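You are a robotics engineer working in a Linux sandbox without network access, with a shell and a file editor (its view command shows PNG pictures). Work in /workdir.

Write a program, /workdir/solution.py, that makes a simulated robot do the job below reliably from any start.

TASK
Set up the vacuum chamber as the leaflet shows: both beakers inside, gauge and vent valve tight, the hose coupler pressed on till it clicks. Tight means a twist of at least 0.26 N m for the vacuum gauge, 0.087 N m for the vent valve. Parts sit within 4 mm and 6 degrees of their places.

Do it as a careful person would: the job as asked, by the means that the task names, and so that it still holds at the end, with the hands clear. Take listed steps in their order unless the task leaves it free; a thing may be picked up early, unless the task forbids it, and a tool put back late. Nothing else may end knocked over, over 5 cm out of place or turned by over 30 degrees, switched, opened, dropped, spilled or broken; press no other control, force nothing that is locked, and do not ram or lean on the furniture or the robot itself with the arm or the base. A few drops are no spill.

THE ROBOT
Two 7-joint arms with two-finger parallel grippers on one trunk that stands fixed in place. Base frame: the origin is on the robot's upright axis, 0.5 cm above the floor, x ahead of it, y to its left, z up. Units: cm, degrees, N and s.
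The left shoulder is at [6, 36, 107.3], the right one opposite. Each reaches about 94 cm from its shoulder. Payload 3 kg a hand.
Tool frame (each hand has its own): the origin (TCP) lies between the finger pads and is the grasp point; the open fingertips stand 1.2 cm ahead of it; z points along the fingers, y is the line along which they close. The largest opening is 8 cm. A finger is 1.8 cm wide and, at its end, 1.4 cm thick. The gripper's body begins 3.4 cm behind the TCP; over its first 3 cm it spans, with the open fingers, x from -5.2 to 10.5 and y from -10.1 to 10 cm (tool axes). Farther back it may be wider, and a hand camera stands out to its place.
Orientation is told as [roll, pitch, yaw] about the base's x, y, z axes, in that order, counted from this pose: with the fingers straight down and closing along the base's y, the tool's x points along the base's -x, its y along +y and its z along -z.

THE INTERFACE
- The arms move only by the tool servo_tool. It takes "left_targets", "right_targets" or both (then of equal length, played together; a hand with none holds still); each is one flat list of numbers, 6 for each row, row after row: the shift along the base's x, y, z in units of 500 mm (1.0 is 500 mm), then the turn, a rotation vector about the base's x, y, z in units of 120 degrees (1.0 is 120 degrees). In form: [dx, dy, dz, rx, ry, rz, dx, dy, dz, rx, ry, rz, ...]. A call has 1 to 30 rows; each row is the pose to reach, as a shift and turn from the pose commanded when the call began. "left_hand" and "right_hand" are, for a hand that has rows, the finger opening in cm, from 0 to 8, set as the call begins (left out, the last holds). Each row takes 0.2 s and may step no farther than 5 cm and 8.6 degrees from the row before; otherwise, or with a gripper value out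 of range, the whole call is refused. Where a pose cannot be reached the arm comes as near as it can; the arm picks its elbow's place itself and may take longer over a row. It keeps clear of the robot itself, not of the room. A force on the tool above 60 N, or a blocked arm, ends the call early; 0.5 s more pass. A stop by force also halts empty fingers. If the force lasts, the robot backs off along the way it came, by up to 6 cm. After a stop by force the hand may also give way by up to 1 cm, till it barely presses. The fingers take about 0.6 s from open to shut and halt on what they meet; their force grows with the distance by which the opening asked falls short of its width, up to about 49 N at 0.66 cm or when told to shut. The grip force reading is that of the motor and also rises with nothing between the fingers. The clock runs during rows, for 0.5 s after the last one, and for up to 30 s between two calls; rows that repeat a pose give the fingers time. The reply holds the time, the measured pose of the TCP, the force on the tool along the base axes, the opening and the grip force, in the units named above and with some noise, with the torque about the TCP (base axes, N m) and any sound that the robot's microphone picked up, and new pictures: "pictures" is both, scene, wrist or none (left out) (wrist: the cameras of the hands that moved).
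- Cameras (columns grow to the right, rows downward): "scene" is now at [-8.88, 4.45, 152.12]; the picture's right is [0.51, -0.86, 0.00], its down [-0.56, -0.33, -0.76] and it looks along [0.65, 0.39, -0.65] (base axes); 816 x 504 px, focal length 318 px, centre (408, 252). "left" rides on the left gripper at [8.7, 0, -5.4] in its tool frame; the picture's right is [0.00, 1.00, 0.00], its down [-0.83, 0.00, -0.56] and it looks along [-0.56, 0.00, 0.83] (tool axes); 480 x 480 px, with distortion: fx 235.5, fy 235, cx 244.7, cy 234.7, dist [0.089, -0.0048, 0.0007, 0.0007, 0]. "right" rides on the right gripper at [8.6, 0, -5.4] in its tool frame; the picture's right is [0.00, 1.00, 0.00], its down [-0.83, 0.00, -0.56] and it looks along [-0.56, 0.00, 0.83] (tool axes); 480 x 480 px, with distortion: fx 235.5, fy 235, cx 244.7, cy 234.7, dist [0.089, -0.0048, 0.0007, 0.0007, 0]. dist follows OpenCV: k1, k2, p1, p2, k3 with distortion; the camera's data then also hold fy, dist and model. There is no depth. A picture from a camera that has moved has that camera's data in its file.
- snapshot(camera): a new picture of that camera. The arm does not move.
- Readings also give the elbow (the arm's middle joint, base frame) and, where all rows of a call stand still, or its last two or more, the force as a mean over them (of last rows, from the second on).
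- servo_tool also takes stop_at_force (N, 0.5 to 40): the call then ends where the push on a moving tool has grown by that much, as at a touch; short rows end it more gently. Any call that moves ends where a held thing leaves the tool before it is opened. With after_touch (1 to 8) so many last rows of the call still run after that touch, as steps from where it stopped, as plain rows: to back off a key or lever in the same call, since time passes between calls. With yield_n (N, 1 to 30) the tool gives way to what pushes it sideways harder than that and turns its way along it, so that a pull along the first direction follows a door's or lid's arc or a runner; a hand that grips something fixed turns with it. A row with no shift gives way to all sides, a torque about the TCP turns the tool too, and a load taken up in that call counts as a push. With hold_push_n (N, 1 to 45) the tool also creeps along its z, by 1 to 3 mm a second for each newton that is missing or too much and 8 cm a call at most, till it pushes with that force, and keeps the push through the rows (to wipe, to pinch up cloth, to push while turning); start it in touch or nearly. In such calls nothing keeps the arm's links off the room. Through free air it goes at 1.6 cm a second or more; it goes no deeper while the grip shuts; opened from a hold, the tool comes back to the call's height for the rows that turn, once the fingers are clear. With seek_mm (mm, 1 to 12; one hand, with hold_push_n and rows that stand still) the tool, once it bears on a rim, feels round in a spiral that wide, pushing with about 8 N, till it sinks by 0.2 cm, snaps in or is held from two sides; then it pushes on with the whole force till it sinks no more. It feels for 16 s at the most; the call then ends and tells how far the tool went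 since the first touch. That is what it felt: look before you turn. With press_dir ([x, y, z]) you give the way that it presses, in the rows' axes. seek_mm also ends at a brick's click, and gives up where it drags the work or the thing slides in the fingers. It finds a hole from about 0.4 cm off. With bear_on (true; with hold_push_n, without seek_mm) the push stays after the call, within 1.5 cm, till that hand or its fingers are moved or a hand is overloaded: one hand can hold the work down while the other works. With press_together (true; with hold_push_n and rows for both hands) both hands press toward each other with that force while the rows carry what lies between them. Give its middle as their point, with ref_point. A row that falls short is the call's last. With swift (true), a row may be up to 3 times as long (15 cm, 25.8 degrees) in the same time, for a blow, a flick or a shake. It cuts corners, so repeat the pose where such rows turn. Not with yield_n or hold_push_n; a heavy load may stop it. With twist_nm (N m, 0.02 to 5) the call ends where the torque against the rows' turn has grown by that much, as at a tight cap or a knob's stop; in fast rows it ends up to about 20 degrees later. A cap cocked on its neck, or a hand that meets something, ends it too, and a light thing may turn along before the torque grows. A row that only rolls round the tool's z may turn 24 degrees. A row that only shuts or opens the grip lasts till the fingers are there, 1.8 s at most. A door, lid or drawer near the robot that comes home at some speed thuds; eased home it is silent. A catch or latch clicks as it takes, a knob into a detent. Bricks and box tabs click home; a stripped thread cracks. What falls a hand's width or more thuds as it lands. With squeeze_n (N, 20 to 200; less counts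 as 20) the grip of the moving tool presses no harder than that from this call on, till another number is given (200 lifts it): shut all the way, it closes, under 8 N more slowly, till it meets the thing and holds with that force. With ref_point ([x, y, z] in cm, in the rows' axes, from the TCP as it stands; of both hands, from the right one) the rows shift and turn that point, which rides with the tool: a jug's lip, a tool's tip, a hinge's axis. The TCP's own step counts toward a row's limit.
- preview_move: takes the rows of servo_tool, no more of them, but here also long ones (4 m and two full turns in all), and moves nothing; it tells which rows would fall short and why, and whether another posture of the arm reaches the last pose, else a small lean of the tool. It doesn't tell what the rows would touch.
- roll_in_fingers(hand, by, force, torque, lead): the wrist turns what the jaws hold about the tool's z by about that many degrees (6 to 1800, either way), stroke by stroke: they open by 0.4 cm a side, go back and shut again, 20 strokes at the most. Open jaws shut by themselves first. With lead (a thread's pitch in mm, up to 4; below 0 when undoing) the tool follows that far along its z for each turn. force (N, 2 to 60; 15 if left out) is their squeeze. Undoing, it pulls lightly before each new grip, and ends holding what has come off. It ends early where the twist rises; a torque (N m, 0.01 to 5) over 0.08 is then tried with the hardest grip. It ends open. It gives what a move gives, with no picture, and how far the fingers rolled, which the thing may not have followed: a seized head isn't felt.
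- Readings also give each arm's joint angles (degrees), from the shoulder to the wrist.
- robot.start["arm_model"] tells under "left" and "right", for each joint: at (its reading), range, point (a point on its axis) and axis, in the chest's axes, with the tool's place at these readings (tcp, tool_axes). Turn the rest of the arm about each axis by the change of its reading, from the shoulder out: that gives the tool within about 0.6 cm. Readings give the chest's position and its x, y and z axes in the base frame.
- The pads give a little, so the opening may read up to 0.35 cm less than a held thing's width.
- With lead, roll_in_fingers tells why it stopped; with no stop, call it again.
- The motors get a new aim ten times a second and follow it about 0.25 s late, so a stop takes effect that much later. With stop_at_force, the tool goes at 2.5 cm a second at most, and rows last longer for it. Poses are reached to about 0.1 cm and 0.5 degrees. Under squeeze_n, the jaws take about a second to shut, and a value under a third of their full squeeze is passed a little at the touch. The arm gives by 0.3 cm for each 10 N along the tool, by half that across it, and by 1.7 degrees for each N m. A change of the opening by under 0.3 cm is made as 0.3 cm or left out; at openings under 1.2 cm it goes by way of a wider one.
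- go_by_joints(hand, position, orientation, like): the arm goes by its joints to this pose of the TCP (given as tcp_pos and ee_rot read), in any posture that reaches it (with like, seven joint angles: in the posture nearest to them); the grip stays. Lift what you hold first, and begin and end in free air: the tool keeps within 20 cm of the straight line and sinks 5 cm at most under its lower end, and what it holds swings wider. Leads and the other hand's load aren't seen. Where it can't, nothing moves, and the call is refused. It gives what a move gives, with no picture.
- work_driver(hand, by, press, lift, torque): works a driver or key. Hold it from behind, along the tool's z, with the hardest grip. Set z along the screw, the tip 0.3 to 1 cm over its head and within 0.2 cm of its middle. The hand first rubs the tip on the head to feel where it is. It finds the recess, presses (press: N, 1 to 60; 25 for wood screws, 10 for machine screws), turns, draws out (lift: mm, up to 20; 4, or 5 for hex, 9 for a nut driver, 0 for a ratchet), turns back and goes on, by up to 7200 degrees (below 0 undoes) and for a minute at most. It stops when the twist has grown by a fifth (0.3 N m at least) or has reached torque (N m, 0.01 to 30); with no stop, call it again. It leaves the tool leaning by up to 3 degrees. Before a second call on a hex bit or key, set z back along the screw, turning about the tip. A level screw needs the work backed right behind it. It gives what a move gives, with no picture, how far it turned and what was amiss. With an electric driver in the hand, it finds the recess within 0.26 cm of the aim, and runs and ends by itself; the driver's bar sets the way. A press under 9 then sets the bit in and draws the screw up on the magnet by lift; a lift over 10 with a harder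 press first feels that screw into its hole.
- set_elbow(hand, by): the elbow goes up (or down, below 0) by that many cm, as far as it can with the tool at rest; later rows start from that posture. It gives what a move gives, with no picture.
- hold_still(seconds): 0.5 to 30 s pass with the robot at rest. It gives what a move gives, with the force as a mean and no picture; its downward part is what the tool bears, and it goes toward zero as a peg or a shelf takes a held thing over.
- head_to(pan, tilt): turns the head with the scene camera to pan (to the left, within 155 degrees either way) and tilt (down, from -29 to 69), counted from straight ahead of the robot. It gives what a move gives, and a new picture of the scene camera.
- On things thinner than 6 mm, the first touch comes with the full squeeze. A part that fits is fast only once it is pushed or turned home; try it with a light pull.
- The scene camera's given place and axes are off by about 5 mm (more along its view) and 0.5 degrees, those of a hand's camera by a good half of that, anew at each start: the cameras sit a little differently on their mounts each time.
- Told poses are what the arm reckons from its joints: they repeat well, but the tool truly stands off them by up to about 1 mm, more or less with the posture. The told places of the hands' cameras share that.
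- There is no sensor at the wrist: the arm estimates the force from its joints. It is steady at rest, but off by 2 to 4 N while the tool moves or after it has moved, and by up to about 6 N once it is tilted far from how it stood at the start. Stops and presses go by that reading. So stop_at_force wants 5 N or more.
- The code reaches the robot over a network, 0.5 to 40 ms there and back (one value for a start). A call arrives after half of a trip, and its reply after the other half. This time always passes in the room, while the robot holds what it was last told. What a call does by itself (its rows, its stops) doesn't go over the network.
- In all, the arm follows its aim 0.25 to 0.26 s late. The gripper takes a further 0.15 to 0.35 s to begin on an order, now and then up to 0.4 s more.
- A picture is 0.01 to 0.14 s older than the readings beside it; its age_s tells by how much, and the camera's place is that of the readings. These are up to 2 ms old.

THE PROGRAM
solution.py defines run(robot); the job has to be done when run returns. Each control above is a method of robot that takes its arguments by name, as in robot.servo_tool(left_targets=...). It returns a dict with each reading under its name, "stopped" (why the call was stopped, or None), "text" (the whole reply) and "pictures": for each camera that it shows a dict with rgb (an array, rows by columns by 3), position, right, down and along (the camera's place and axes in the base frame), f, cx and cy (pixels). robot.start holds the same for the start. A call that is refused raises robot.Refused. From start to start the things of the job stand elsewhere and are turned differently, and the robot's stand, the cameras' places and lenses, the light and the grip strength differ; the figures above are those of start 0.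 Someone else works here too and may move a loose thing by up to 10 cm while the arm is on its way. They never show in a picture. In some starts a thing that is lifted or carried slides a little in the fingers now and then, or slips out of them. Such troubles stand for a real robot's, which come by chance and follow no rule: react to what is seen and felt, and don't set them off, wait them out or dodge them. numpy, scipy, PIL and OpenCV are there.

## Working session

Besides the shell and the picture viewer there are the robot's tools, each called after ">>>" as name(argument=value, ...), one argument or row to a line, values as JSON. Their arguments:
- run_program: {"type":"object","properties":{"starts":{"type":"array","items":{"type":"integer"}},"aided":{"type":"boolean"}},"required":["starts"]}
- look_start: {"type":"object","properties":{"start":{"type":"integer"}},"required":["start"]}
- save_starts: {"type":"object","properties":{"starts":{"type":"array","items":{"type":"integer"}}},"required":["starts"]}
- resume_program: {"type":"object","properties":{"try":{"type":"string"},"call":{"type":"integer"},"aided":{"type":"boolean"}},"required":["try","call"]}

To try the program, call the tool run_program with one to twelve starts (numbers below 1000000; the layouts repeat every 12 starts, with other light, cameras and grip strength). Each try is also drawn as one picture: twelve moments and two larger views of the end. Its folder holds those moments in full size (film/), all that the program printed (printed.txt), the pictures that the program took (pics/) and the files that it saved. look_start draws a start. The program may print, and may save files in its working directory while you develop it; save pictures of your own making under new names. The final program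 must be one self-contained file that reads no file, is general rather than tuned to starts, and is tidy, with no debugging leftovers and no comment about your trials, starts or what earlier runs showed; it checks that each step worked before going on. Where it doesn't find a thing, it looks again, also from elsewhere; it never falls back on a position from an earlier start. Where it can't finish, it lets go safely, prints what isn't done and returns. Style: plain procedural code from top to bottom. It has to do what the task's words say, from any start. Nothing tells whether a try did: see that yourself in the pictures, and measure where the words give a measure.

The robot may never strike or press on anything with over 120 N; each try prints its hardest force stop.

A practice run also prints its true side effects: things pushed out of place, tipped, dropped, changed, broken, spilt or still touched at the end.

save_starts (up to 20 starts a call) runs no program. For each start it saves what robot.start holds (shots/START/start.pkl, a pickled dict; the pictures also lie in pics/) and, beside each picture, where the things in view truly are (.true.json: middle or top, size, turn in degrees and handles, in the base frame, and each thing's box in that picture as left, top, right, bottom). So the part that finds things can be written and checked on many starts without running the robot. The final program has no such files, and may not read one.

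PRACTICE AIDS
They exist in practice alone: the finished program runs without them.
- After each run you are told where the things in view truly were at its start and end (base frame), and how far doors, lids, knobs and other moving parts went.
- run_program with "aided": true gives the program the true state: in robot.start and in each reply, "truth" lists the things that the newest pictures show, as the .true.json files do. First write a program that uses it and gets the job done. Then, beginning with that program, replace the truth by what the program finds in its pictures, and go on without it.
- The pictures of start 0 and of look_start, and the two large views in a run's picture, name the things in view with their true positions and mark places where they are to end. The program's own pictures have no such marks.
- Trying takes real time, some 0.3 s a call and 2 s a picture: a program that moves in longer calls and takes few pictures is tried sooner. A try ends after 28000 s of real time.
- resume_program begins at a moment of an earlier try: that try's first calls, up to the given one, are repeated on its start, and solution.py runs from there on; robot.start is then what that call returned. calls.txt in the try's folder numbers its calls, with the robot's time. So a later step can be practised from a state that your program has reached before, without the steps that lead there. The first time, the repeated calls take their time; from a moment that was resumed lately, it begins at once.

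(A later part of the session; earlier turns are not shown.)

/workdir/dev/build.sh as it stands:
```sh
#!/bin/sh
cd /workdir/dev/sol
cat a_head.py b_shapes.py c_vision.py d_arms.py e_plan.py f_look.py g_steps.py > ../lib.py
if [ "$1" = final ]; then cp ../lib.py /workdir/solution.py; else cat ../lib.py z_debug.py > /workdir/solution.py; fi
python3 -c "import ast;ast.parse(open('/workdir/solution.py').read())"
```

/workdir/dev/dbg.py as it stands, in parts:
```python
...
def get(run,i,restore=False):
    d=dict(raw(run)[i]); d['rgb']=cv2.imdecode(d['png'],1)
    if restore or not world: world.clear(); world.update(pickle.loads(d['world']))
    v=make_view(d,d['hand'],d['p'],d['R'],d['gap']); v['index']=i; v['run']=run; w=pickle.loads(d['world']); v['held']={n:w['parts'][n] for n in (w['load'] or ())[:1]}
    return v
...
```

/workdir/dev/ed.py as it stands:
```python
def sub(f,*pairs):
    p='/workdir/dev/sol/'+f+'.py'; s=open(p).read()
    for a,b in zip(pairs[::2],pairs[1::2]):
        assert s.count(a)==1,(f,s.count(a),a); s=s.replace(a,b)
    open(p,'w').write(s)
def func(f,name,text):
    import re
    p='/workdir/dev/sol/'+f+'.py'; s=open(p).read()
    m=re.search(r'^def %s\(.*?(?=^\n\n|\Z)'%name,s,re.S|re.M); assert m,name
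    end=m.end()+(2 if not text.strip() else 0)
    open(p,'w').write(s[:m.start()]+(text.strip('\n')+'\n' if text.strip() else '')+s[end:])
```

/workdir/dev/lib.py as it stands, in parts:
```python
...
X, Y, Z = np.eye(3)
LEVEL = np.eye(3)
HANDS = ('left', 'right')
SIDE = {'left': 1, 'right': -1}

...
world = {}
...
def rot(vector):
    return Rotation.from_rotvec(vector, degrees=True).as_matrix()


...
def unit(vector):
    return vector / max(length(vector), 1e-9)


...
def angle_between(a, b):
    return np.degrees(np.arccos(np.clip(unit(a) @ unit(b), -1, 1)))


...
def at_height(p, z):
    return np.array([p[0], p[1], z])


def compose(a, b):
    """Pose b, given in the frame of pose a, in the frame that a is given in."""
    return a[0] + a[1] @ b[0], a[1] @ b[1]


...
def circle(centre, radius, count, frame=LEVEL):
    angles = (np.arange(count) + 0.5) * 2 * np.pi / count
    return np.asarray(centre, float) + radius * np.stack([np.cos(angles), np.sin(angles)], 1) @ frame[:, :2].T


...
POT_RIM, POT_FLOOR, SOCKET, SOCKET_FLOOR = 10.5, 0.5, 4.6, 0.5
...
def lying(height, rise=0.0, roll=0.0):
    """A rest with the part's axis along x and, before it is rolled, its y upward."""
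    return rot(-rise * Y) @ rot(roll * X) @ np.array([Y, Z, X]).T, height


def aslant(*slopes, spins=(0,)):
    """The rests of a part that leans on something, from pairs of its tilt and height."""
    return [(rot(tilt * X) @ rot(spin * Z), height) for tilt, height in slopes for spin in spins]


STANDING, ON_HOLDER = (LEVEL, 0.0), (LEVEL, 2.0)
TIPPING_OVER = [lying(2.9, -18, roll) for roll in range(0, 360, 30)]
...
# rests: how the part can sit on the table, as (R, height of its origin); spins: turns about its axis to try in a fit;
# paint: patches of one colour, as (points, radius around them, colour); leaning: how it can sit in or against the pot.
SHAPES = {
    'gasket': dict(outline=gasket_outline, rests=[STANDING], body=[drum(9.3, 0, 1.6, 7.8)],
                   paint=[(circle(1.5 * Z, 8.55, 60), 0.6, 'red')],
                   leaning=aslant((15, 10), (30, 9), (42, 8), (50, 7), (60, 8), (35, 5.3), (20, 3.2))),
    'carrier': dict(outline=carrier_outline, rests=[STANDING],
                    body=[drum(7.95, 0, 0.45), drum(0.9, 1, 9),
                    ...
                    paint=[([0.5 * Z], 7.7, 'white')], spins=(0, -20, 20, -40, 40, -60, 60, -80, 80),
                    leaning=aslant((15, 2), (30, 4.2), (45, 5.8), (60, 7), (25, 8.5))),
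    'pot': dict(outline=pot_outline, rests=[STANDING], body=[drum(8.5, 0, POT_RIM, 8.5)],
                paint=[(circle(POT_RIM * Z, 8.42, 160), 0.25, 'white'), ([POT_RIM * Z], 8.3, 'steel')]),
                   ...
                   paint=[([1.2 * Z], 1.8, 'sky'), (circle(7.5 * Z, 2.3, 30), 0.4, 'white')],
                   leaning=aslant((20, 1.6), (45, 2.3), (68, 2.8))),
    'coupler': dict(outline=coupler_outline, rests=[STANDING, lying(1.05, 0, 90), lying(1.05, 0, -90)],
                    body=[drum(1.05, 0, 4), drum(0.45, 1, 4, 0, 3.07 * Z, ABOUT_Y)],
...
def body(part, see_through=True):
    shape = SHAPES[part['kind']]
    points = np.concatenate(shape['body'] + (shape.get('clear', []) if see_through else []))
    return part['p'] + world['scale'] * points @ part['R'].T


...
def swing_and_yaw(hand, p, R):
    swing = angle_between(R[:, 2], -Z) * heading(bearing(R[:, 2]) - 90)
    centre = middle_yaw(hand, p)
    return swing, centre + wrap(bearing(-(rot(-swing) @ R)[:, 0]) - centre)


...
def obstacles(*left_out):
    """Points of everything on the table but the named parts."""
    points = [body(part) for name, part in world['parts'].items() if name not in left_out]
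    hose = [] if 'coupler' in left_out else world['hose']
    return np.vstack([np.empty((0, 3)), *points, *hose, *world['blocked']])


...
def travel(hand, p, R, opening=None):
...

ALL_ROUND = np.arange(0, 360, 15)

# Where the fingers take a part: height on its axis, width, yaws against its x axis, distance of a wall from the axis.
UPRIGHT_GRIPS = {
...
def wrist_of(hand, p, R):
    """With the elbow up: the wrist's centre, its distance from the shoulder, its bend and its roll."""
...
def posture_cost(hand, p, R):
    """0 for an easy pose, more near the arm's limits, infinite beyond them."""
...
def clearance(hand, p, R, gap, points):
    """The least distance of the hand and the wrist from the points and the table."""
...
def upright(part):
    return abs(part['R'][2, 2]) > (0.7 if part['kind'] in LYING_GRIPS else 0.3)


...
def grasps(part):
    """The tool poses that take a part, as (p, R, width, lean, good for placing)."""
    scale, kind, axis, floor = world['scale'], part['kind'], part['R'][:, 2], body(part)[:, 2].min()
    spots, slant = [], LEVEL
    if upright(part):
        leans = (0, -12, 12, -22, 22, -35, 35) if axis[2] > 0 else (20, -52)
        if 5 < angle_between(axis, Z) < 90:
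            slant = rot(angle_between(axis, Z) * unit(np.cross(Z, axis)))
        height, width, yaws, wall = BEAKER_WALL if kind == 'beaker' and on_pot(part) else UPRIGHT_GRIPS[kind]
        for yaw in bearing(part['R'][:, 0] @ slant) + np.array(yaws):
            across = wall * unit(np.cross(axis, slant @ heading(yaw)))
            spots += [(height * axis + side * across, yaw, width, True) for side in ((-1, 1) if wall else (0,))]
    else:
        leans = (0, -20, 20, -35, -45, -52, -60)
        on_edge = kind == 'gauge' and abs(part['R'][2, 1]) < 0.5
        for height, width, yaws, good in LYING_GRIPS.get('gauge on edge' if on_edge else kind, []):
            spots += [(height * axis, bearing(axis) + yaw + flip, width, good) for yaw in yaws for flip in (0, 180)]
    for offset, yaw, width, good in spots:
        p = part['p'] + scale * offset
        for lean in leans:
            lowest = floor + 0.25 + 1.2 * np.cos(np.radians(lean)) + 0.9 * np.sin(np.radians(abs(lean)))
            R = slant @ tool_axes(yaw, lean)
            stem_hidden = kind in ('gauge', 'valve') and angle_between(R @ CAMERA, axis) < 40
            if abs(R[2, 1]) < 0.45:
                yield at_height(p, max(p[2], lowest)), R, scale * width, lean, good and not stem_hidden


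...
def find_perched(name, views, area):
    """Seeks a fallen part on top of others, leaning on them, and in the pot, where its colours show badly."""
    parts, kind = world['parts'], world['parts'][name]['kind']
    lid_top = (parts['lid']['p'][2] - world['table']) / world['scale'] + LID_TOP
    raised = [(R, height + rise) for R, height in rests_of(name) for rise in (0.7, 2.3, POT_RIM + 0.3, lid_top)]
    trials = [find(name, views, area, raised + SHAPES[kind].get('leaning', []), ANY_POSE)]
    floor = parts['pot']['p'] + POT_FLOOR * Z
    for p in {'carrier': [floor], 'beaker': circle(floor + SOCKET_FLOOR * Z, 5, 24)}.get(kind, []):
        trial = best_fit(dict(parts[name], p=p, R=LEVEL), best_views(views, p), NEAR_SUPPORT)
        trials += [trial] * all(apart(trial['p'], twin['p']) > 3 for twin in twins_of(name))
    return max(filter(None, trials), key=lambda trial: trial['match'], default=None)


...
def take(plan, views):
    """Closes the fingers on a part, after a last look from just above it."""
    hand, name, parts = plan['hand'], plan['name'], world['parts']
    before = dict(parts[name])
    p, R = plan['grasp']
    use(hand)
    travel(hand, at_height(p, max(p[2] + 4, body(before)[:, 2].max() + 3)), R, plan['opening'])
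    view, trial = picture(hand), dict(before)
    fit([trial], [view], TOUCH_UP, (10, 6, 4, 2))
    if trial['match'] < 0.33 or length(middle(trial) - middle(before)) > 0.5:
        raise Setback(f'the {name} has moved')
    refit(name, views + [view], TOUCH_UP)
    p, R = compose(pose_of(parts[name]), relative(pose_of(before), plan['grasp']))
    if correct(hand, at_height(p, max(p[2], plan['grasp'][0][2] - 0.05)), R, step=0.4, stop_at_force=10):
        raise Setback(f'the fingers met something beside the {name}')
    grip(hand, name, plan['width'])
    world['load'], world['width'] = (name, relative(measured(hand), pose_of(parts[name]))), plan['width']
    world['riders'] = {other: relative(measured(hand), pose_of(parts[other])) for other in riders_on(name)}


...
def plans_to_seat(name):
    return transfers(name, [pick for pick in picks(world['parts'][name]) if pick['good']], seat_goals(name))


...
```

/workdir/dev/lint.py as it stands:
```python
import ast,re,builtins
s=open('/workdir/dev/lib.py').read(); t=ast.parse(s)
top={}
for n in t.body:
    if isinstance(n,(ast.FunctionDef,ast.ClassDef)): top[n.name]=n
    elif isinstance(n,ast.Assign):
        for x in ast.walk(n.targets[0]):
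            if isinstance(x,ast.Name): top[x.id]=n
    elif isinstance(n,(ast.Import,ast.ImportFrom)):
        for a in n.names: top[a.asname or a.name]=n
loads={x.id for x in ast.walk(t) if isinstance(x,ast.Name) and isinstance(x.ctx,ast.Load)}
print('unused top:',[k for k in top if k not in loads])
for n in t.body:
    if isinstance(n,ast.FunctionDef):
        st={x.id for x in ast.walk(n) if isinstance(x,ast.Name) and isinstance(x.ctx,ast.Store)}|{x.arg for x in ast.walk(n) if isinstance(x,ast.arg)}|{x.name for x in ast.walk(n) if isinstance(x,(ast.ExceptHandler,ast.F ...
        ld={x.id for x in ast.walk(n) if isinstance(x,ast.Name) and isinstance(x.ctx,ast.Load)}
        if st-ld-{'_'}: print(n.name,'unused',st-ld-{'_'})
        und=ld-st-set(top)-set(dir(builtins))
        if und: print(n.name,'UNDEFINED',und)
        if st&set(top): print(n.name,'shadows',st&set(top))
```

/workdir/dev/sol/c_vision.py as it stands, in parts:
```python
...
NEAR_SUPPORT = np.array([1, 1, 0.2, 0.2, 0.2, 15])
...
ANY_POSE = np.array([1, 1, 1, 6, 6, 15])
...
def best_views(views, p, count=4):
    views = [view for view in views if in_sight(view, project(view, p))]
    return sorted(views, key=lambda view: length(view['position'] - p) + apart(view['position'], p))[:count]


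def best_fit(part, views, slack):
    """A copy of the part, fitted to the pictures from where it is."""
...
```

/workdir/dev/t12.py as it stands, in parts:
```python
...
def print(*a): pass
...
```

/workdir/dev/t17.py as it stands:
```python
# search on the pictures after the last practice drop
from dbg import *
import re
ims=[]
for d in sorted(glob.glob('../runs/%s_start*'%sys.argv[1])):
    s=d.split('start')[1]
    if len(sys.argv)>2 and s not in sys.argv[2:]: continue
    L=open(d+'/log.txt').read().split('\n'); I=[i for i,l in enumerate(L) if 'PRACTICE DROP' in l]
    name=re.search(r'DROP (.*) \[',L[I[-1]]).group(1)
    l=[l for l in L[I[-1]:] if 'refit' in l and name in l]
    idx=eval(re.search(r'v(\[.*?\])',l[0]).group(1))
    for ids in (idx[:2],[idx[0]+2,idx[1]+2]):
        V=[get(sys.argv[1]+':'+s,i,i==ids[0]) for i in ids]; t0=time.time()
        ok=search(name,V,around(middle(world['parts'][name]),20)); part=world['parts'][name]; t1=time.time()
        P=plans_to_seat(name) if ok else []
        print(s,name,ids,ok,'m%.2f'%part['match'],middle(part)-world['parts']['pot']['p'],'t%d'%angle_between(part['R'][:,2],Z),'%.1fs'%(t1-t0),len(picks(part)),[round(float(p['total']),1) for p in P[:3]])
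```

```bash
cd /workdir/dev; for s in 98 110; do echo == $s; awk '/PRACTICE DROP gasket/{f=1} /place_part lid/{f=0} f' ../runs/030_start$s/log.txt | grep -v "seated\|pot_near\|recover\|place_part" | tr -s ' ' | sed 's/\[ /[/g; s/ \]/]/g' | cut -c1-165 | head -32; done
```

```text
== 98
 198 518 PRACTICE DROP gasket [0.02 3.45 0.]
 204 531 refit -> False v[57, 58] gasket c[67.17 14.64 75.25] y0 t0.1 m91 | err [-0.73 -2.76 -6.95] y118.0 t53
 204 531 search -> True gasket c[67.94 17.32 82.32] y173 t52.9 m73 | err [0.04 -0.08 0.12] y118.0 t53
 208 542 refit -> True v[59, 60] gasket c[67.94 17.32 82.19] y173 t52.3 m87 | err [0.04 -0.08 -0.01] y118.0 t53
 208 542 first_in_reach -> left gasket w1.5 o2.5 [60.88 21.25 79.33] yaw 54 lean 52 => [73.2 17.2 85.41] yaw -44 lean 0 cost 3.1/4.1 of 12
 212 556 refit -> True v[59, 60, 61] gasket c[67.94 17.33 82.2] y173 t52.3 m87 | err [0.04 -0.07 -0.] y118.0 t53
 216 570 take RAISED the fingers did not close on the gasket
 222 584 refit -> True v[62, 63] gasket c[66.6 17.21 82.27] y-174 t52.8 m86 | err [0.1 -0.09 -0.03] y97.0 t53
 222 584 first_in_reach -> left gasket w1.5 o2.5 [58.95 19.54 79.17] yaw 65 lean 52 => [73.2 17.2 85.41] yaw -45 lean 0 cost 3.4/4.4 of 12
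 226 598 refit -> True v[62, 63, 64] gasket c[66.58 17.22 82.25] y-174 t52.8 m86 | err [0.08 -0.08 -0.05] y97.0 t53
 230 610 take RAISED the fingers did not close on the gasket
 236 625 refit -> True v[65, 66] gasket c[65.12 16.69 82.24] y-159 t53.1 m91 | err [0.12 -0.11 -0.06] y77.0 t53
 236 625 first_in_reach -> left gasket w1.5 o2.5 [72.62 17.24 86.37] yaw -101 lean 53 => [75.7 11.16 85.41] yaw -90 lean 0 cost 3.8/4.6 of 12
 239 636 refit -> True v[65, 66, 67] gasket c[65.09 16.69 82.26] y-159 t53.1 m89 | err [0.09 -0.11 -0.04] y77.0 t53
 240 636 ! stopped in row 14 (left hand): the force on the tool changed by as muc [72.61, 17.26, 88.62] F [3.5, -0.8, -0.7] Tz -0.32
 240 640 take RAISED the fingers met something beside the gasket
 246 654 refit -> True v[68, 69] gasket c[65.4 17.82 82.03] y-165 t50.3 m89 | err [0.1 -0.08 0.03] y71.0 t50
 246 654 first_in_reach -> left gasket w1.5 o3.7 [71.85 22.82 79.41] yaw -48 lean 39 => [74.55 15.43 85.41] yaw -60 lean 12 cost 2.4/3.2 of 12
 249 665 refit -> True v[68, 69, 70] gasket c[65.41 17.82 82.02] y-165 t50.2 m89 | err [0.11 -0.08 0.02] y71.0 t50
 252 676 take -> gap 1.24 hold [-0.15 -8.49 1.51] [-150.46 86.11 -16.3]
 255 683 measure_load -> v71 hold [0.09 -8.49 1.51] [-151.68 83.64 -16.13] gasket c[56.39 5.4 91.7] y177 t0.4 m69 | err [0.09 -0.1 -0.5] y65.0 t3
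 255 683 refit -> True v[71] pot c[67.27 11.15 79.72] y0 t0.0 m89 | err [0.07 -0.05 0.12] y-95.0 t0
 258 687 measure_load -> v72 hold [0.12 -8.47 1.5] [-152.02 82.94 -16.05] gasket c[67.31 11.2 87.78] y179 t0.2 m73 | err [0.11 -0.1 -0.52] y67.0 t3
 258 687 refit -> True v[71, 72] pot c[67.29 11.17 79.71] y0 t0.0 m85 | err [0.09 -0.03 0.11] y-95.0 t0
 262 690 ! stopped in row 18 (left hand): the force on the tool changed by as muc [74.65, 15.32, 85.29] F [-0.1, -0.6, 3.3] Tz 0.09
 263 695 touch_down -> -0.15 off [0.02 -0.05] F [-1.7 0.1 6.6] 
 263 695 insert -> True off [0.02 -0.05 -0.15] gasket c[67.3 11.12 84.61] y179 t0.2 m73 | err [0.1 -0.18 -0.49] y67.0 t3
 269 707 refit -> True v[73, 74] gasket c[67.25 11.22 84.65] y179 t0.5 m94 | err [0.05 0.02 -0.05] y67.0 t0
== 110
 158 409 PRACTICE DROP gasket [-2.12 8.55 0.]
 164 422 refit -> False v[48, 49] gasket c[65.09 19.43 75.33] y14 t0.5 m87 | err [-0.71 2.83 -7.07] y107.0 t54
 164 422 search -> True gasket c[65.85 16.52 82.39] y-165 t53.9 m82 | err [0.05 -0.08 -0.01] y107.0 t54
 168 433 refit -> True v[50, 51] gasket c[65.84 16.51 82.39] y-165 t54.1 m87 | err [0.04 -0.09 -0.01] y107.0 t54
 168 433 first_in_reach -> left gasket w1.5 o3.7 [59.2 12.71 86.24] yaw -48 lean 44 => [61.23 4.87 85.37] yaw -45 lean 11 cost 3.9/4.8 of 12
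 171 442 refit -> True v[50, 51, 52] gasket c[65.84 16.51 82.37] y-165 t54.1 m89 | err [0.04 -0.09 -0.03] y107.0 t54
 172 442 ! stopped in row 15 (left hand): the force on the tool changed by as muc [59.26, 12.68, 88.7] F [-0.2, 1.1, 2.1] Tz -0.44
 172 446 take RAISED the fingers met something beside the gasket
 178 459 refit -> True v[53, 54] gasket c[65.74 16.49 82.33] y-164 t53.9 m84 | err [0.04 -0.01 -0.07] y107.0 t54
 178 459 first_in_reach -> left gasket w1.5 o3.7 [59.17 12.54 86.15] yaw -47 lean 43 => [61.23 4.87 85.37] yaw -45 lean 11 cost 4.5/5.3 of 12
 181 470 refit -> True v[53, 54, 55] gasket c[65.75 16.49 82.34] y-164 t54.0 m86 | err [0.05 -0.01 -0.06] y107.0 t54
 182 470 ! stopped in row 14 (left hand): the force on the tool changed by as muc [59.24, 12.58, 88.64] F [-0.3, 0.7, 0.5] Tz -0.31
 182 474 take RAISED the fingers met something beside the gasket
 188 487 refit -> True v[56, 57] gasket c[65.68 16.67 82.3] y-163 t53.0 m86 | err [0.08 -0.03 0.] y106.0 t53
 188 487 first_in_reach -> left gasket w1.5 o3.7 [59.14 12.63 86.09] yaw -46 lean 42 => [61.23 4.87 85.37] yaw -45 lean 11 cost 3.4/4.3 of 12
 191 498 refit -> True v[56, 57, 58] gasket c[65.69 16.67 82.3] y-163 t53.0 m87 | err [0.09 -0.03 0.] y106.0 t53
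 192 498 ! stopped in row 15 (left hand): the force on the tool changed by as muc [59.23, 12.66, 88.61] F [0.3, 1.5, 0.9] Tz -0.29
 192 501 take RAISED the fingers met something beside the gasket
 198 515 refit -> True v[59, 60] gasket c[65.62 16.75 82.23] y-163 t52.8 m86 | err [0.02 -0.05 -0.07] y106.0 t53
 198 515 first_in_reach -> left gasket w1.5 o3.7 [59.12 12.63 86.] yaw -46 lean 42 => [61.23 4.87 85.37] yaw -45 lean 12 cost 3.9/4.7 of 12
 201 526 refit -> True v[59, 60, 61] gasket c[65.62 16.74 82.25] y-163 t52.8 m88 | err [0.02 -0.06 -0.05] y106.0 t53
 202 526 ! stopped in row 14 (left hand): the force on the tool changed by as muc [59.15, 12.64, 88.66] F [-0.3, 1.5, 0.3] Tz -0.14
 202 529 take RAISED the fingers met something beside the gasket
 208 542 refit -> True v[62, 63] gasket c[65.6 16.78 82.25] y-163 t52.7 m87 | err [0.1 -0.02 -0.05] y106.0 t53
 208 542 first_in_reach -> left gasket w1.5 o2.5 [71.79 21.9 79.28] yaw -46 lean 42 => [73.32 16.95 85.37] yaw -45 lean 11 cost 3.7/4.6 of 12
 211 553 refit -> True v[62, 63, 64] gasket c[65.6 16.78 82.24] y-163 t52.6 m88 | err [0.1 -0.02 -0.06] y106.0 t53
 215 565 take RAISED the fingers did not close on the gasket
 221 580 refit -> True v[65, 66] gasket c[66.9 16.51 82.48] y-174 t55.9 m83 | err [0.1 -0.09 -0.02] y123.0 t56
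 221 580 first_in_reach -> left gasket w1.5 o3.7 [59.81 13.97 86.57] yaw -53 lean 55 => [59.88 6.64 85.37] yaw -60 lean 0 cost 3.2/4.1 of 11
 225 591 refit -> True v[65, 66, 67] gasket c[66.91 16.51 82.48] y-174 t56.0 m85 | err [0.11 -0.09 -0.02] y123.0 t56
 227 598 take -> gap 1.33 hold [-0.02 8.55 1.4] [155.99 -89.58 -0.03]
 230 605 measure_load -> v68 hold [0.48 8.58 1.11] [153.22 -91.01 0.74] gasket c[56.45 5.2 92.01] y-178 t2.0 m72 | err [0.15 -0. -0.19] y105.0 t3
```

```bash
cd /workdir/dev; cat > e12.py <<'E'
from ed import *
sub('b_shapes',"""                   leaning=aslant((20, 1.6), (45, 2.3), (68, 2.8))),
""","""                   leaning=aslant((20, 1.6), (45, 2.3), (68, 2.8)),
                   in_pot=all_round((5 * Y + Z, LEVEL), *[((-4, y, 3.7), lying(0)[0]) for y in (-3.7, 3.7)])),
""",
"""                    leaning=aslant((15, 2), (30, 4.2), (45, 5.8), (60, 7), (25, 8.5))),
""","""                    leaning=aslant((15, 2), (30, 4.2), (45, 5.8), (60, 7), (25, 8.5)), in_pot=[(POT_FLOOR * Z, LEVEL)]),
""",
"""STANDING, ON_HOLDER =""","""def all_round(*poses):
    return [compose((0 * Z, rot(yaw * Z)), pose) for pose in poses for yaw in ALL_ROUND]


STANDING, ON_HOLDER =""",
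"""# paint: patches of one colour, as (points, radius around them, colour); leaning: how it can sit in or against the pot.
""","""# paint: patches of one colour, as (points, radius around them, colour); leaning: how it can sit against the pot;
# in_pot: the poses that it can have in the pot, in the pot's frame.
""")
sub('a_head',"""LEVEL = np.eye(3)
""","""LEVEL = np.eye(3)
ALL_ROUND = np.arange(0, 360, 15)
""")
sub('e_plan',"""ALL_ROUND = np.arange(0, 360, 15)

""","","""            if abs(R[2, 1]) < 0.45:
                yield at_height""","""            yield at_height""")
sub('f_look',"""    floor = parts['pot']['p'] + POT_FLOOR * Z
    for p in {'carrier': [floor], 'beaker': circle(floor + SOCKET_FLOOR * Z, 5, 24)}.get(kind, []):
        trial = best_fit(dict(parts[name], p=p, R=LEVEL), best_views(views, p), NEAR_SUPPORT)
""","""    pot_views = best_views(views, parts['pot']['p'])
    for p, R in SHAPES[kind].get('in_pot', []):
        trial = dict(parts[name], p=parts['pot']['p'] + p, R=R)
        trial = best_fit(trial, pot_views, NEAR_SUPPORT if upright(trial) else ANY_POSE)
""")
sub('g_steps',"""    travel(hand, at_height(p, max(p[2] + 4, body(before)[:, 2].max() + 3)), R, plan['opening'])
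""","""    along_pads = unit(Z - R[2, 1] * R[:, 1])
    travel(hand, p + max(body(before)[:, 2].max() + 3 - p[2], 4) * along_pads, R, plan['opening'])
""")
E
python3 e12.py; ./build.sh; python3 lint.py; python3 t17.py 030 96 104
```

```text
unused top: ['run']
104 gasket [56, 57] True m0.79 [-0.14  5.32  8.51] t61 3.1s 0 []
104 gasket [58, 59] True m0.92 [-0.16  5.32  8.48] t61 3.0s 0 []
96 second beaker [41, 42] False m0.95 [ 0.21 -0.87  4.17] t0 4.1s 0 []
96 second beaker [43, 44] True m0.61 [-3.14 -1.61  3.58] t92 4.1s 0 []
```

```bash
cd /workdir/dev; cat > t18.py <<'E'
from dbg import *
V=[get('030:104',i,i==58) for i in (58,59)]
name='gasket'; parts=world['parts']; part=parts[name]; pts=obstacles(name)
print(part['p'],part['R'][:,2],parts['pot']['p'], world['edge'][:,1].max())
out=[]
for p,R,w,lean,good in grasps(part):
    for h in HANDS:
        c=clearance(h,p,R,w+1,pts)
        if c>.15: out.append((round(float(angle_between(R[:,2],-Z))),h,p,int(swing_and_yaw(h,p,R)[1]),lean,np.array(wrist_of(h,p,R)[1:]),posture_cost(h,p,R),round(c,1)))
for o in sorted(out,key=lambda o:o[0])[:60:2]: print(*o)
E
python3 t18.py
```

```text
[66.01 26.43 81.33] [-0.03  0.88  0.48] [66.11 22.07 73.35] 84.75
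```

```bash
cd /workdir/dev; cat > t18.py <<'E'
from dbg import *
V=[get('030:104',i,i==58) for i in (58,59)]
name='gasket'; parts=world['parts']; part=parts[name]; pts=obstacles(name)
print({n:q['p'] for n,q in parts.items()})
out=[]
for p,R,w,lean,good in grasps(part):
    for h in HANDS[:1]:
        c={n:clearance(h,p,R,w+1,body(q)) for n,q in world['parts'].items() if n!=name}; n=min(c,key=c.get)
        out.append((round(float(angle_between(R[:,2],-Z))),h,p,int(swing_and_yaw(h,p,R)[1]),lean,np.array(wrist_of(h,p,R)[1:]),round(posture_cost(h,p,R),1),n,round(c[n],1)))
for o in sorted(out,key=lambda o:-o[2][2])[:90:4]: print(*o)
E
python3 t18.py
```

```text
{'gasket': array([66.01, 26.43, 81.33]), 'carrier': array([65.92, 22.  , 73.73]), 'pot': array([66.11, 22.07, 73.35]), 'holder': array([ 70.05, -20.58,  73.36]), 'lid': array([74.97,  2.46, 73.33]), 'first beaker': array([65.87, 26.64, 74.27]), 'second beaker': array([65.88, 17.36, 74.29]), 'coupler': array([ 70.25, -27.42,  75.35]), 'gauge': array([ 57.79, -18.98,  74.45]), 'valve': array([ 62.23, -12.94,  74.85])}
62 left [66.09 23.63 89.54] -177 0 [53.77 68.32 71.09] 0.4 pot 0.0
64 left [66.09 23.63 89.54] -191 22 [60.98 89.16 53.42] 0.6 pot 0.0
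62 left [66.09 23.63 89.54] -5 -12 [57.55 79.13 60.42] 0.0 pot 0.0
67 left [66.09 23.63 89.54] -19 -35 [ 65.54 103.55  46.55] 0.0 pot 0.0
65 left [68.3  23.85 89.29] -169 12 [59.7  82.14 62.22] 0.3 pot 0.0
75 left [68.3  23.85 89.29] -184 35 [ 67.81 109.76  53.6 ] 0.8 pot 0.0
69 left [68.3  23.85 89.29] 3 -22 [63.2  93.66 57.35] 0.0 pot 0.0
62 left [63.87 23.68 89.28] -12 0 [51.81 67.69 71.84] 0.0 pot 0.0
69 left [63.87 23.68 89.28] 0 22 [46.89 60.16 99.96] 0.7 pot 0.0
65 left [63.87 23.68 89.28] -185 -12 [48.93 62.42 86.51] 0.7 pot 0.0
75 left [63.87 23.68 89.28] -171 -35 [ 44.56  60.56 118.18] 1.6 pot 0.0
68 left [70.34 24.33 88.55] -154 12 [61.51 84.17 64.46] 0.2 pot 0.0
82 left [70.34 24.33 88.55] -168 35 [ 69.19 112.92  61.46] 1.0 pot 0.0
74 left [70.34 24.33 88.55] 19 -22 [64.84 96.36 61.89] 0.1 pot 0.0
62 left [61.8  24.01 88.52] -207 0 [50.09 67.18 72.5 ] 1.0 pot 0.0
53 left [61.8  24.01 88.52] -218 22 [55.27 75.74 48.82] inf pot 0.0
56 left [61.8  24.01 88.52] -33 -12 [52.77 70.87 58.99] 0.0 pot 0.0
50 left [61.8  24.01 88.52] -44 -35 [58.75 84.04 37.27] 0.0 pot 0.0
70 left [72.09 25.05 87.36] -138 12 [62.89 85.14 66.91] 0.1 pot 0.0
88 left [72.09 25.05 87.36] -150 35 [ 69.71 112.96  69.09] 1.1 pot 0.0
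78 left [72.09 25.05 87.36] 36 -22 [65.86 97.2  66.63] 0.1 pot 0.0
62 left [60.01 24.59 87.32] -42 0 [48.73 66.79 72.99] 0.0 pot 0.0
78 left [60.01 24.59 87.32] -32 22 [45.91 74.44 95.44] 0.5 pot 0.0
```

```bash
cd /workdir/dev; python3 - <<'E'
from ed import *
sub('e_plan',"slant = rot(angle_between(axis, Z) * unit(np.cross(Z, axis)))","slant = rot(min(angle_between(axis, Z), 45) * unit(np.cross(Z, axis)))")
E
./build.sh; python3 lint.py; cat > t18.py <<'E'
from dbg import *
for run,ids in (('030:104',(58,59)),('030:98',(59,60)),('030:110',(50,51))):
    V=[get(run,i,i==ids[0]) for i in ids]
    for p in plans_to_seat('gasket')[:3]:
        q=p['grasp']; print(run,p['hand'],q[0]-world['parts']['gasket']['p'],int(angle_between(q[1][:,2],-Z)),round(q[1][2,1],2),p['opening'],round(p['cost'],1),round(p['total'],1),round(clearance(p['hand'],*q,p['opening'],obstacles('gasket')),1))
E
python3 t18.py
```

```text
unused top: ['run']
030:104 left [-4.07 -2.45  7.26] 45 -0.61 3.7005756560828704 0.8 1.8 2.2
030:104 left [-5.87 -1.89  6.1 ] 45 -0.5 3.7005756560828704 0.9 1.8 1.8
030:104 left [-2.05 -2.75  7.97] 45 -0.68 3.7005756560828704 0.8 1.8 2.4
030:98 left [-2.49 -3.58  7.49] 45 -0.69 3.699463426594075 0.9 1.8 1.7
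030:98 left [-4.48 -2.84  6.86] 45 -0.62 3.699463426594075 1.0 1.8 1.6
030:98 left [-0.33 -3.99  7.69] 45 -0.71 3.699463426594075 0.9 1.8 1.7
030:110 left [-3.26 -4.18  6.85] 45 -0.61 3.6989437959694165 1.0 1.9 1.5
030:110 left [-1.16 -4.13  7.53] 45 -0.68 3.6989437959694165 1.0 1.9 1.6
030:110 left [ 1.   -3.73  7.76] 45 -0.71 3.6989437959694165 1.0 1.9 1.7
```

```bash
cd /workdir/dev; ./build.sh; python3 smoke.py | tail -3; echo "_SETS=[('gasket','gauge','coupler'),('carrier','gasket','valve')]" >> ../solution.py
```

```text
Trying again: the fingers did not close on the pot
Trying again: the fingers did not close on the pot
ok ['gasket', 'carrier', 'pot', 'holder', 'lid', 'first beaker', 'second beaker', 'coupler', 'gauge', 'valve'] []
```

>>> run_program(
  starts=[96,97,98,101,104,105,107,110],
  aided=true,
)

```text
start 96: the program ran to its end; ended at 887 s after 369 calls; force stops 0; side effects: none; picture: runs/031_start96/film.png
truly, at the start (base frame, cm): vacuum pot middle [78.8, 37.1, 78.7], turned 113.0 degrees; cup carrier middle [56.3, 40.8, 78.0], turned 91.0 degrees; silicone beaker middle [67.0, 54.8, 77.5], turned -79.0 degrees; silicone beaker middle [75.3, 60.6, 77.5], turned 159.0 degrees; rim gasket middle [52.8, 68.3, 74.3], turned 10.0 degrees; chamber lid middle [65.8, 10.9, 76.5], turned -72.0 degrees; vacuum gauge middle [60.4, -15.2, 74.6], turned -43.0 degrees; vent valve middle [59.1, -5.9, 75.0], turned -41.0 degrees; hose coupler middle [72.4, -17.8, 77.5], turned -85.0 degrees; fittings holder middle [71.2, -11.1, 75.3], turned -85.0 degrees
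truly, at the end (base frame, cm): vacuum pot middle [61.0, 33.3, 78.7], turned 115.0 degrees; cup carrier middle [61.0, 33.3, 78.5], turned 92.0 degrees; silicone beaker middle [61.0, 37.9, 78.5], turned -77.0 degrees; silicone beaker middle [61.3, 28.9, 78.5], turned 161.0 degrees; rim gasket middle [61.0, 33.4, 83.8], turned 8.0 degrees; chamber lid middle [60.9, 33.5, 87.0], turned -89.0 degrees; vacuum gauge middle [87.8, 33.1, 75.5], turned 13.0 degrees; vent valve middle [59.1, -5.9, 75.0], turned -41.0 degrees; hose coupler middle [72.4, -17.8, 77.5], turned -85.0 degrees
Trying again: practice drop gasket
Trying again: practice drop gauge
Trying again: there is no way to take the gauge
Trying again: there is no way to take the gauge
Trying again: there is no way to take the gauge
Trying again: there is no way to take the gauge
Trying again: there is no way to take the gauge
Trying again: there is no way to take the gauge
Trying again: there is no way to take the gauge
Trying again: there is no way to take the gauge
Trying again: there is no way to take the gauge
Trying again: there is no way to take the gauge
Trying again: there is no way to take the gauge
Trying again: there is no way to take the gauge
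Trying again: there is no way to take the gauge
Stopped: there is no way to take the gauge. Not done: gauge, valve, coupler
cpu 140 s, real 917 s, 108 pictures

start 97: the program ran to its end; ended at 882 s after 394 calls; force stops 0; side effects: none; picture: runs/031_start97/film.png
truly, at the start (base frame, cm): vacuum pot middle [87.6, 8.5, 78.7], turned -82.0 degrees; cup carrier middle [64.9, 11.3, 78.0], turned 13.0 degrees; silicone beaker middle [74.2, 27.2, 77.5], turned -54.0 degrees; silicone beaker middle [81.8, 44.0, 77.5], turned 178.0 degrees; rim gasket middle [65.8, 42.9, 74.3], turned -78.0 degrees; chamber lid middle [70.3, -8.5, 76.5], turned -83.0 degrees; vacuum gauge middle [77.9, -39.8, 74.6], turned -21.0 degrees; vent valve middle [65.9, -24.5, 75.0], turned 81.0 degrees; hose coupler middle [76.5, -34.2, 77.5], turned -87.0 degrees; fittings holder middle [75.6, -27.4, 75.3], turned -87.0 degrees
truly, at the end (base frame, cm): vacuum pot middle [67.1, 13.3, 78.7], turned -79.0 degrees; cup carrier middle [67.1, 13.3, 78.5], turned -87.0 degrees; silicone beaker middle [66.8, 17.9, 78.5], turned -173.0 degrees; silicone beaker middle [67.2, 8.7, 78.5], turned 178.0 degrees; rim gasket middle [73.8, 16.6, 80.9], turned -71.0 degrees; chamber lid middle [70.3, -8.5, 76.5], turned -83.0 degrees; vacuum gauge middle [77.9, -39.8, 74.6], turned -21.0 degrees; vent valve middle [65.9, -24.5, 75.0], turned 81.0 degrees; hose coupler middle [76.5, -34.2, 77.5], turned -87.0 degrees
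Trying again: practice drop carrier
Trying again: practice drop gasket
Trying again: a pose was out of reach
Trying again: a pose was out of reach
Trying again: a pose was out of reach
Trying again: a pose was out of reach
Trying again: a pose was out of reach
Trying again: a pose was out of reach
Trying again: a pose was out of reach
Trying again: a pose was out of reach
Trying again: a pose was out of reach
Trying again: a pose was out of reach
Trying again: a pose was out of reach
Trying again: a pose was out of reach
Trying again: a pose was out of reach
Trying again: a pose was out of reach
Stopped: a pose was out of reach. Not done: gasket, lid, gauge, valve, coupler
cpu 128 s, real 865 s, 78 pictures

start 98: the program ran to its end; ended at 1203 s after 512 calls; force stops 0; side effects: none; picture: runs/031_start98/film.png
truly, at the start (base frame, cm): vacuum pot middle [86.8, 5.8, 79.6], turned -93.0 degrees; cup carrier middle [61.1, 15.4, 78.9], turned -173.0 degrees; silicone beaker middle [78.5, 22.0, 78.4], turned -22.0 degrees; silicone beaker middle [69.7, 35.7, 78.4], turned 14.0 degrees; rim gasket middle [65.7, 50.4, 75.2], turned 99.0 degrees; chamber lid middle [70.1, -10.8, 77.4], turned -79.0 degrees; vacuum gauge middle [66.0, -28.0, 75.5], turned 12.0 degrees; vent valve middle [79.0, -47.4, 75.9], turned 80.0 degrees; hose coupler middle [78.1, -36.4, 78.4], turned -71.0 degrees; fittings holder middle [75.7, -30.1, 76.2], turned -73.0 degrees
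truly, at the end (base frame, cm): vacuum pot middle [67.1, 10.8, 79.6], turned -97.0 degrees; cup carrier middle [67.2, 10.9, 79.4], turned 89.0 degrees; silicone beaker middle [67.1, 6.2, 79.4], turned 9.0 degrees; silicone beaker middle [67.3, 15.3, 79.4], turned 15.0 degrees; rim gasket middle [67.2, 10.9, 84.7], turned 92.0 degrees; chamber lid middle [67.1, 10.8, 87.9], turned -93.0 degrees; vacuum gauge middle [67.1, 10.8, 91.3], turned -31.0 degrees; vent valve middle [86.6, -0.5, 76.8], turned -34.0 degrees; hose coupler middle [78.1, -36.4, 78.4], turned -71.0 degrees
Trying again: practice drop carrier
Trying again: practice drop gasket
Trying again: practice drop valve
Trying again: there is no way to take the valve
Trying again: there is no way to take the valve
Trying again: there is no way to take the valve
Trying again: there is no way to take the valve
Trying again: there is no way to take the valve
Trying again: there is no way to take the valve
Trying again: there is no way to take the valve
Trying again: there is no way to take the valve
Trying again: there is no way to take the valve
Trying again: there is no way to take the valve
Trying again: there is no way to take the valve
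Trying again: there is no way to take the valve
Trying again: there is no way to take the valve
Stopped: there is no way to take the valve. Not done: valve, coupler
cpu 137 s, real 1340 s, 119 pictures

start 101: the program ran to its end; ended at 500 s after 171 calls; force stops 0; side effects: none; picture: runs/031_start101/film.png
truly, at the start (base frame, cm): vacuum pot middle [86.5, 2.0, 79.3], turned -77.0 degrees; cup carrier middle [65.3, 15.0, 78.6], turned -97.0 degrees; silicone beaker middle [60.4, 28.9, 78.1], turned -101.0 degrees; silicone beaker middle [82.1, 18.1, 78.1], turned 33.0 degrees; rim gasket middle [60.8, 45.4, 74.9], turned 76.0 degrees; chamber lid middle [65.4, -11.2, 77.1], turned -92.0 degrees; vacuum gauge middle [54.5, -24.5, 75.2], turned 148.0 degrees; vent valve middle [57.6, -45.6, 75.6], turned 16.0 degrees; hose coupler middle [66.0, -41.8, 78.1], turned -96.0 degrees; fittings holder middle [66.2, -35.0, 75.9], turned -96.0 degrees
truly, at the end (base frame, cm): vacuum pot middle [79.1, 3.2, 79.3], turned -77.0 degrees; cup carrier middle [64.9, 23.5, 77.7], turned 22.0 degrees; silicone beaker middle [60.4, 28.9, 78.1], turned -101.0 degrees; silicone beaker middle [71.9, 31.9, 78.1], turned 33.0 degrees; rim gasket middle [60.8, 45.4, 74.9], turned 76.0 degrees; chamber lid middle [65.4, -11.2, 77.1], turned -92.0 degrees; vacuum gauge middle [54.5, -24.5, 75.2], turned 148.0 degrees; vent valve middle [57.6, -45.6, 75.6], turned 16.0 degrees; hose coupler middle [66.0, -41.8, 78.1], turned -96.0 degrees
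Trying again: practice drop carrier
Stopped: the carrier was not found. Not done: carrier, first beaker, second beaker, gasket, lid, gauge, valve, coupler
cpu 109 s, real 573 s, 58 pictures

start 104: the program ran to its end; ended at 730 s after 278 calls; force stops 0; side effects: dg seal on the floor; picture: runs/031_start104/film.png
truly, at the start (base frame, cm): vacuum pot middle [85.2, 28.2, 78.5], turned 14.0 degrees; cup carrier middle [63.6, 29.8, 77.8], turned -96.0 degrees; silicone beaker middle [89.3, 46.2, 77.3], turned -96.0 degrees; silicone beaker middle [81.5, 49.7, 77.3], turned -174.0 degrees; rim gasket middle [64.3, 55.9, 74.1], turned 109.0 degrees; chamber lid middle [75.0, 2.5, 76.3], turned -84.0 degrees; vacuum gauge middle [58.1, -22.7, 74.4], turned 4.0 degrees; vent valve middle [60.1, -14.1, 74.8], turned 29.0 degrees; hose coupler middle [70.9, -27.4, 77.3], turned -88.0 degrees; fittings holder middle [70.1, -20.6, 75.1], turned -88.0 degrees
truly, at the end (base frame, cm): vacuum pot middle [66.2, 22.2, 78.5], turned 14.0 degrees; cup carrier middle [66.0, 22.1, 78.3], turned -90.0 degrees; silicone beaker middle [66.1, 17.5, 78.3], turned -155.0 degrees; silicone beaker middle [66.0, 26.7, 78.3], turned 141.0 degrees; rim gasket middle [52.4, 33.2, 0.1], turned -101.0 degrees; chamber lid middle [75.0, 2.5, 76.3], turned -84.0 degrees; vacuum gauge middle [58.1, -22.7, 74.4], turned 4.0 degrees; vent valve middle [60.1, -14.1, 74.8], turned 29.0 degrees; hose coupler middle [70.9, -27.4, 77.3], turned -88.0 degrees
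Trying again: practice drop gasket
Trying again: the gasket does not sit in the fingers as it should
Stopped: the gasket was not found. Not done: gasket, lid, gauge, valve, coupler
cpu 124 s, real 808 s, 85 pictures

start 105: the program ran to its end; ended at 1021 s after 415 calls; force stops 0; side effects: dg gauge on the floor; picture: runs/031_start105/film.png
truly, at the start (base frame, cm): vacuum pot middle [84.6, -2.1, 78.3], turned -87.0 degrees; cup carrier middle [64.8, 15.4, 77.6], turned -98.0 degrees; silicone beaker middle [62.3, 1.0, 77.1], turned 105.0 degrees; silicone beaker middle [81.7, 14.1, 77.1], turned 118.0 degrees; rim gasket middle [79.9, 36.5, 73.9], turned 97.0 degrees; chamber lid middle [61.6, -17.1, 76.1], turned -94.0 degrees; vacuum gauge middle [53.4, -32.2, 74.2], turned -14.0 degrees; vent valve middle [61.7, -54.4, 74.6], turned 85.0 degrees; hose coupler middle [59.7, -47.6, 77.1], turned -100.0 degrees; fittings holder middle [60.3, -40.8, 74.9], turned -100.0 degrees; vacuum hose middle [87.6, -37.8, 74.3]
truly, at the end (base frame, cm): vacuum pot middle [68.3, 5.6, 78.3], turned -85.0 degrees; cup carrier middle [68.4, 5.7, 78.1], turned -87.0 degrees; silicone beaker middle [68.8, 1.1, 78.1], turned 179.0 degrees; silicone beaker middle [68.4, 10.2, 78.1], turned 148.0 degrees; rim gasket middle [68.2, 5.7, 83.4], turned 101.0 degrees; chamber lid middle [68.1, 5.7, 86.6], turned -87.0 degrees; vacuum gauge middle [35.7, 23.5, 0.2], turned -162.0 degrees; vent valve middle [61.7, -54.4, 74.6], turned 85.0 degrees; hose coupler middle [59.7, -47.6, 77.1], turned -100.0 degrees; fittings holder middle [60.3, -40.8, 74.9], turned -100.0 degrees
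Trying again: the carrier has moved
Trying again: practice drop gasket
Trying again: practice drop gauge
Stopped: the gauge was not found. Not done: gauge, valve, coupler
cpu 136 s, real 1065 s, 120 pictures

start 107: the program ran to its end; ended at 1076 s after 440 calls; force stops 0; side effects: none; picture: runs/031_start107/film.png
truly, at the start (base frame, cm): vacuum pot middle [85.6, 8.5, 80.0], turned 179.0 degrees; cup carrier middle [60.6, 22.8, 79.3], turned 80.0 degrees; silicone beaker middle [84.0, 55.3, 78.8], turned -88.0 degrees; silicone beaker middle [83.6, 26.3, 78.8], turned -115.0 degrees; rim gasket middle [61.4, 53.7, 75.6], turned 115.0 degrees; chamber lid middle [64.4, -2.5, 77.8], turned -86.0 degrees; vacuum gauge middle [75.2, -41.3, 75.9], turned -124.0 degrees; vent valve middle [58.5, -29.0, 76.3], turned -48.0 degrees; hose coupler middle [68.5, -37.1, 78.8], turned -82.0 degrees; fittings holder middle [67.0, -30.4, 76.6], turned -82.0 degrees
truly, at the end (base frame, cm): vacuum pot middle [65.0, 19.1, 80.0], turned 177.0 degrees; cup carrier middle [65.2, 18.9, 79.8], turned 91.0 degrees; silicone beaker middle [65.5, 14.3, 79.8], turned -178.0 degrees; silicone beaker middle [65.3, 23.4, 79.8], turned -70.0 degrees; rim gasket middle [65.1, 19.1, 85.1], turned 104.0 degrees; chamber lid middle [65.1, 19.1, 88.3], turned -89.0 degrees; vacuum gauge middle [62.1, 13.0, 90.5], turned 75.0 degrees; vent valve middle [58.5, -29.0, 76.3], turned -48.0 degrees; hose coupler middle [68.5, -37.1, 78.8], turned -82.0 degrees
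Trying again: practice drop gasket
Trying again: practice drop gauge
Trying again: a pose was out of reach
Stopped: the gauge was not found. Not done: gauge, valve, coupler
cpu 148 s, real 1096 s, 130 pictures

start 110: the program ran to its end; ended at 1140 s after 456 calls; force stops 0; side effects: none; picture: runs/031_start110/film.png
truly, at the start (base frame, cm): vacuum pot middle [86.8, 5.8, 79.6], turned -93.0 degrees; cup carrier middle [61.1, 15.4, 78.9], turned -173.0 degrees; silicone beaker middle [78.5, 22.0, 78.4], turned -22.0 degrees; silicone beaker middle [69.7, 35.7, 78.4], turned 14.0 degrees; rim gasket middle [65.7, 50.4, 75.2], turned 99.0 degrees; chamber lid middle [70.1, -10.8, 77.4], turned -79.0 degrees; vacuum gauge middle [66.0, -28.0, 75.5], turned 12.0 degrees; vent valve middle [79.0, -47.4, 75.9], turned 80.0 degrees; hose coupler middle [78.1, -36.4, 78.4], turned -71.0 degrees; fittings holder middle [75.7, -30.1, 76.2], turned -73.0 degrees
truly, at the end (base frame, cm): vacuum pot middle [67.2, 10.8, 79.6], turned -96.0 degrees; cup carrier middle [67.4, 10.8, 79.4], turned 90.0 degrees; silicone beaker middle [67.5, 15.3, 79.4], turned 8.0 degrees; silicone beaker middle [67.5, 6.1, 79.4], turned 11.0 degrees; rim gasket middle [67.3, 10.9, 84.7], turned 78.0 degrees; chamber lid middle [67.3, 10.8, 87.9], turned -91.0 degrees; vacuum gauge middle [64.3, 7.1, 90.1], turned -30.0 degrees; vent valve middle [79.0, -47.4, 75.9], turned 80.0 degrees; hose coupler middle [78.1, -36.4, 78.4], turned -71.0 degrees
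Trying again: the second beaker has moved
Trying again: practice drop gasket
Trying again: practice drop gauge
Stopped: the gauge was not found. Not done: gauge, valve, coupler
cpu 172 s, real 1131 s, 140 pictures
```

```bash
cd /workdir/dev; cat slips.py; python3 slips.py 018 | cut -c1-170 | tail -70
```

```text
import glob,re,numpy as np,sys
for d in sorted(glob.glob('../runs/0*_start*')):
    if int(d[8:11])<int(sys.argv[1]): continue
    try: L=open(d+'/log.txt').read().split('\n')
    except: continue
    T=[float(m.group(1)) for l in L for m in [re.search(r'explore -> T ([\d.]+)',l)] if m]
    if not T: continue
    for i,l in enumerate(L):
        m=re.search(r' pot c\[(.*?)\]',l)
        if m: pot=np.array(m.group(1).split(),float)
        if 'left the tool' in l and '] F' in l:
            p=np.array(eval(re.search(r'(\[[-\d., ]+\]) F',l).group(1))); name=re.search(r'the (.*) slipped',L[i+1]); name=name and name.group(1)
            land=None
            for m in L[i+1:i+60]:
                k=re.search(r'-> True .*%s c\[(.*?)\] y\S+ t(\d+)'%name,m)
                if k: land=np.array(k.group(1).split(),float); t=k.group(2); break
            print(d[8:11]+d[17:].rjust(4),name,'pot %.0f'%np.hypot(*(p-pot)[:2]),'h %.0f'%(p[2]-T[0]),*(('went %.0f'%np.hypot(*(land-p)[:2]),'pot %.0f'%np.hypot(*(land-pot)[:2]),'z %.1f'%(land[2]-T[0]),'tilt',t) if land is not None else ()))
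018  53 None pot 20 h 22
018  54 None pot 17 h 18
018  54 None pot 38 h 12
018  54 None pot 44 h 12
018  55 None pot 23 h 22
020  53 second beaker pot 20 h 10 went 0 pot 20 z 4.0 tilt 0
020  62 second beaker pot 8 h 23 went 11 pot 16 z 2.3 tilt 85
020  62 second beaker pot 20 h 19 went 20 pot 40 z 2.3 tilt 85
020  62 lid pot 21 h 5 went 0 pot 21 z 3.0 tilt 0
020  66 second beaker pot 40 h 9 went 0 pot 40 z 4.0 tilt 0
021  77 carrier pot 18 h 10 went 0 pot 18 z 4.5 tilt 0
021  77 coupler pot 53 h 15
021  79 gauge pot 61 h 13 went 5 pot 57 z 1.1 tilt 90
021  80 first beaker pot 32 h 21 went 11 pot 41 z 2.3 tilt 85
023  77 coupler pot 53 h 16 went 6 pot 47 z 2.0 tilt 0
023  85 carrier pot 23 h 10 went 1 pot 23 z 4.5 tilt 0
023  85 first beaker pot 34 h 19 went 1 pot 35 z 4.0 tilt 0
023  85 gauge pot 55 h 4 went 1 pot 54 z 1.1 tilt 90
023  90 gauge pot 47 h 12 went 2 pot 48 z 1.1 tilt 90
023  90 valve pot 16 h 30 went 16 pot 26 z 2.4 tilt 180
023  90 valve pot 31 h 19 went 7 pot 29 z 1.2 tilt 72
023  94 carrier pot 18 h 24 went 4 pot 22 z 4.5 tilt 0
023  95 carrier pot 18 h 16 went 0 pot 18 z 4.5 tilt 0
023  95 second beaker pot 15 h 23 went 17 pot 31 z 2.3 tilt 85
023  95 valve pot 45 h 25
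027 100 gasket pot 23 h 15 went 6 pot 22 z 0.8 tilt 0
027  77 carrier pot 18 h 17 went 1 pot 18 z 4.6 tilt 0
027  77 first beaker pot 18 h 14 went 8 pot 12 z 2.5 tilt 87
027  99 first beaker pot 19 h 16 went 10 pot 19 z 2.3 tilt 85
027  99 first beaker pot 20 h 18 went 7 pot 27 z 2.3 tilt 85
027  99 first beaker pot 38 h 11 went 6 pot 44 z 4.0 tilt 0
027  99 valve pot 21 h 12
028 108 second beaker pot 16 h 17 went 6 pot 17 z 2.3 tilt 85
028 108 second beaker pot 18 h 13 went 2 pot 16 z 2.3 tilt 85
028 109 valve pot 22 h 7 went 7 pot 14 z 1.2 tilt 72
028 111 lid pot 20 h 17 went 0 pot 20 z 3.0 tilt 0
028 111 gauge pot 23 h 13 went 5 pot 27 z 1.1 tilt 90
028 112 first beaker pot 5 h 17 went 0 pot 5 z 5.0 tilt 0
028 116 first beaker pot 14 h 20 went 10 pot 23 z 2.3 tilt 85
028 116 lid pot 22 h 13 went 0 pot 21 z 3.0 tilt 0
028 118 valve pot 34 h 8 went 8 pot 26 z 1.2 tilt 72
028 118 valve pot 21 h 9 went 2 pot 19 z 1.4 tilt 86
029  97 carrier pot 19 h 22 went 2 pot 21 z 4.5 tilt 0
030 104 second beaker pot 17 h 16 went 7 pot 13 z 2.3 tilt 85
030  96 first beaker pot 21 h 9 went 0 pot 21 z 4.0 tilt 0
030  97 first beaker pot 34 h 15 went 8 pot 37 z 2.3 tilt 85
030  97 first beaker pot 43 h 12 went 8 pot 49 z 2.3 tilt 85
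```

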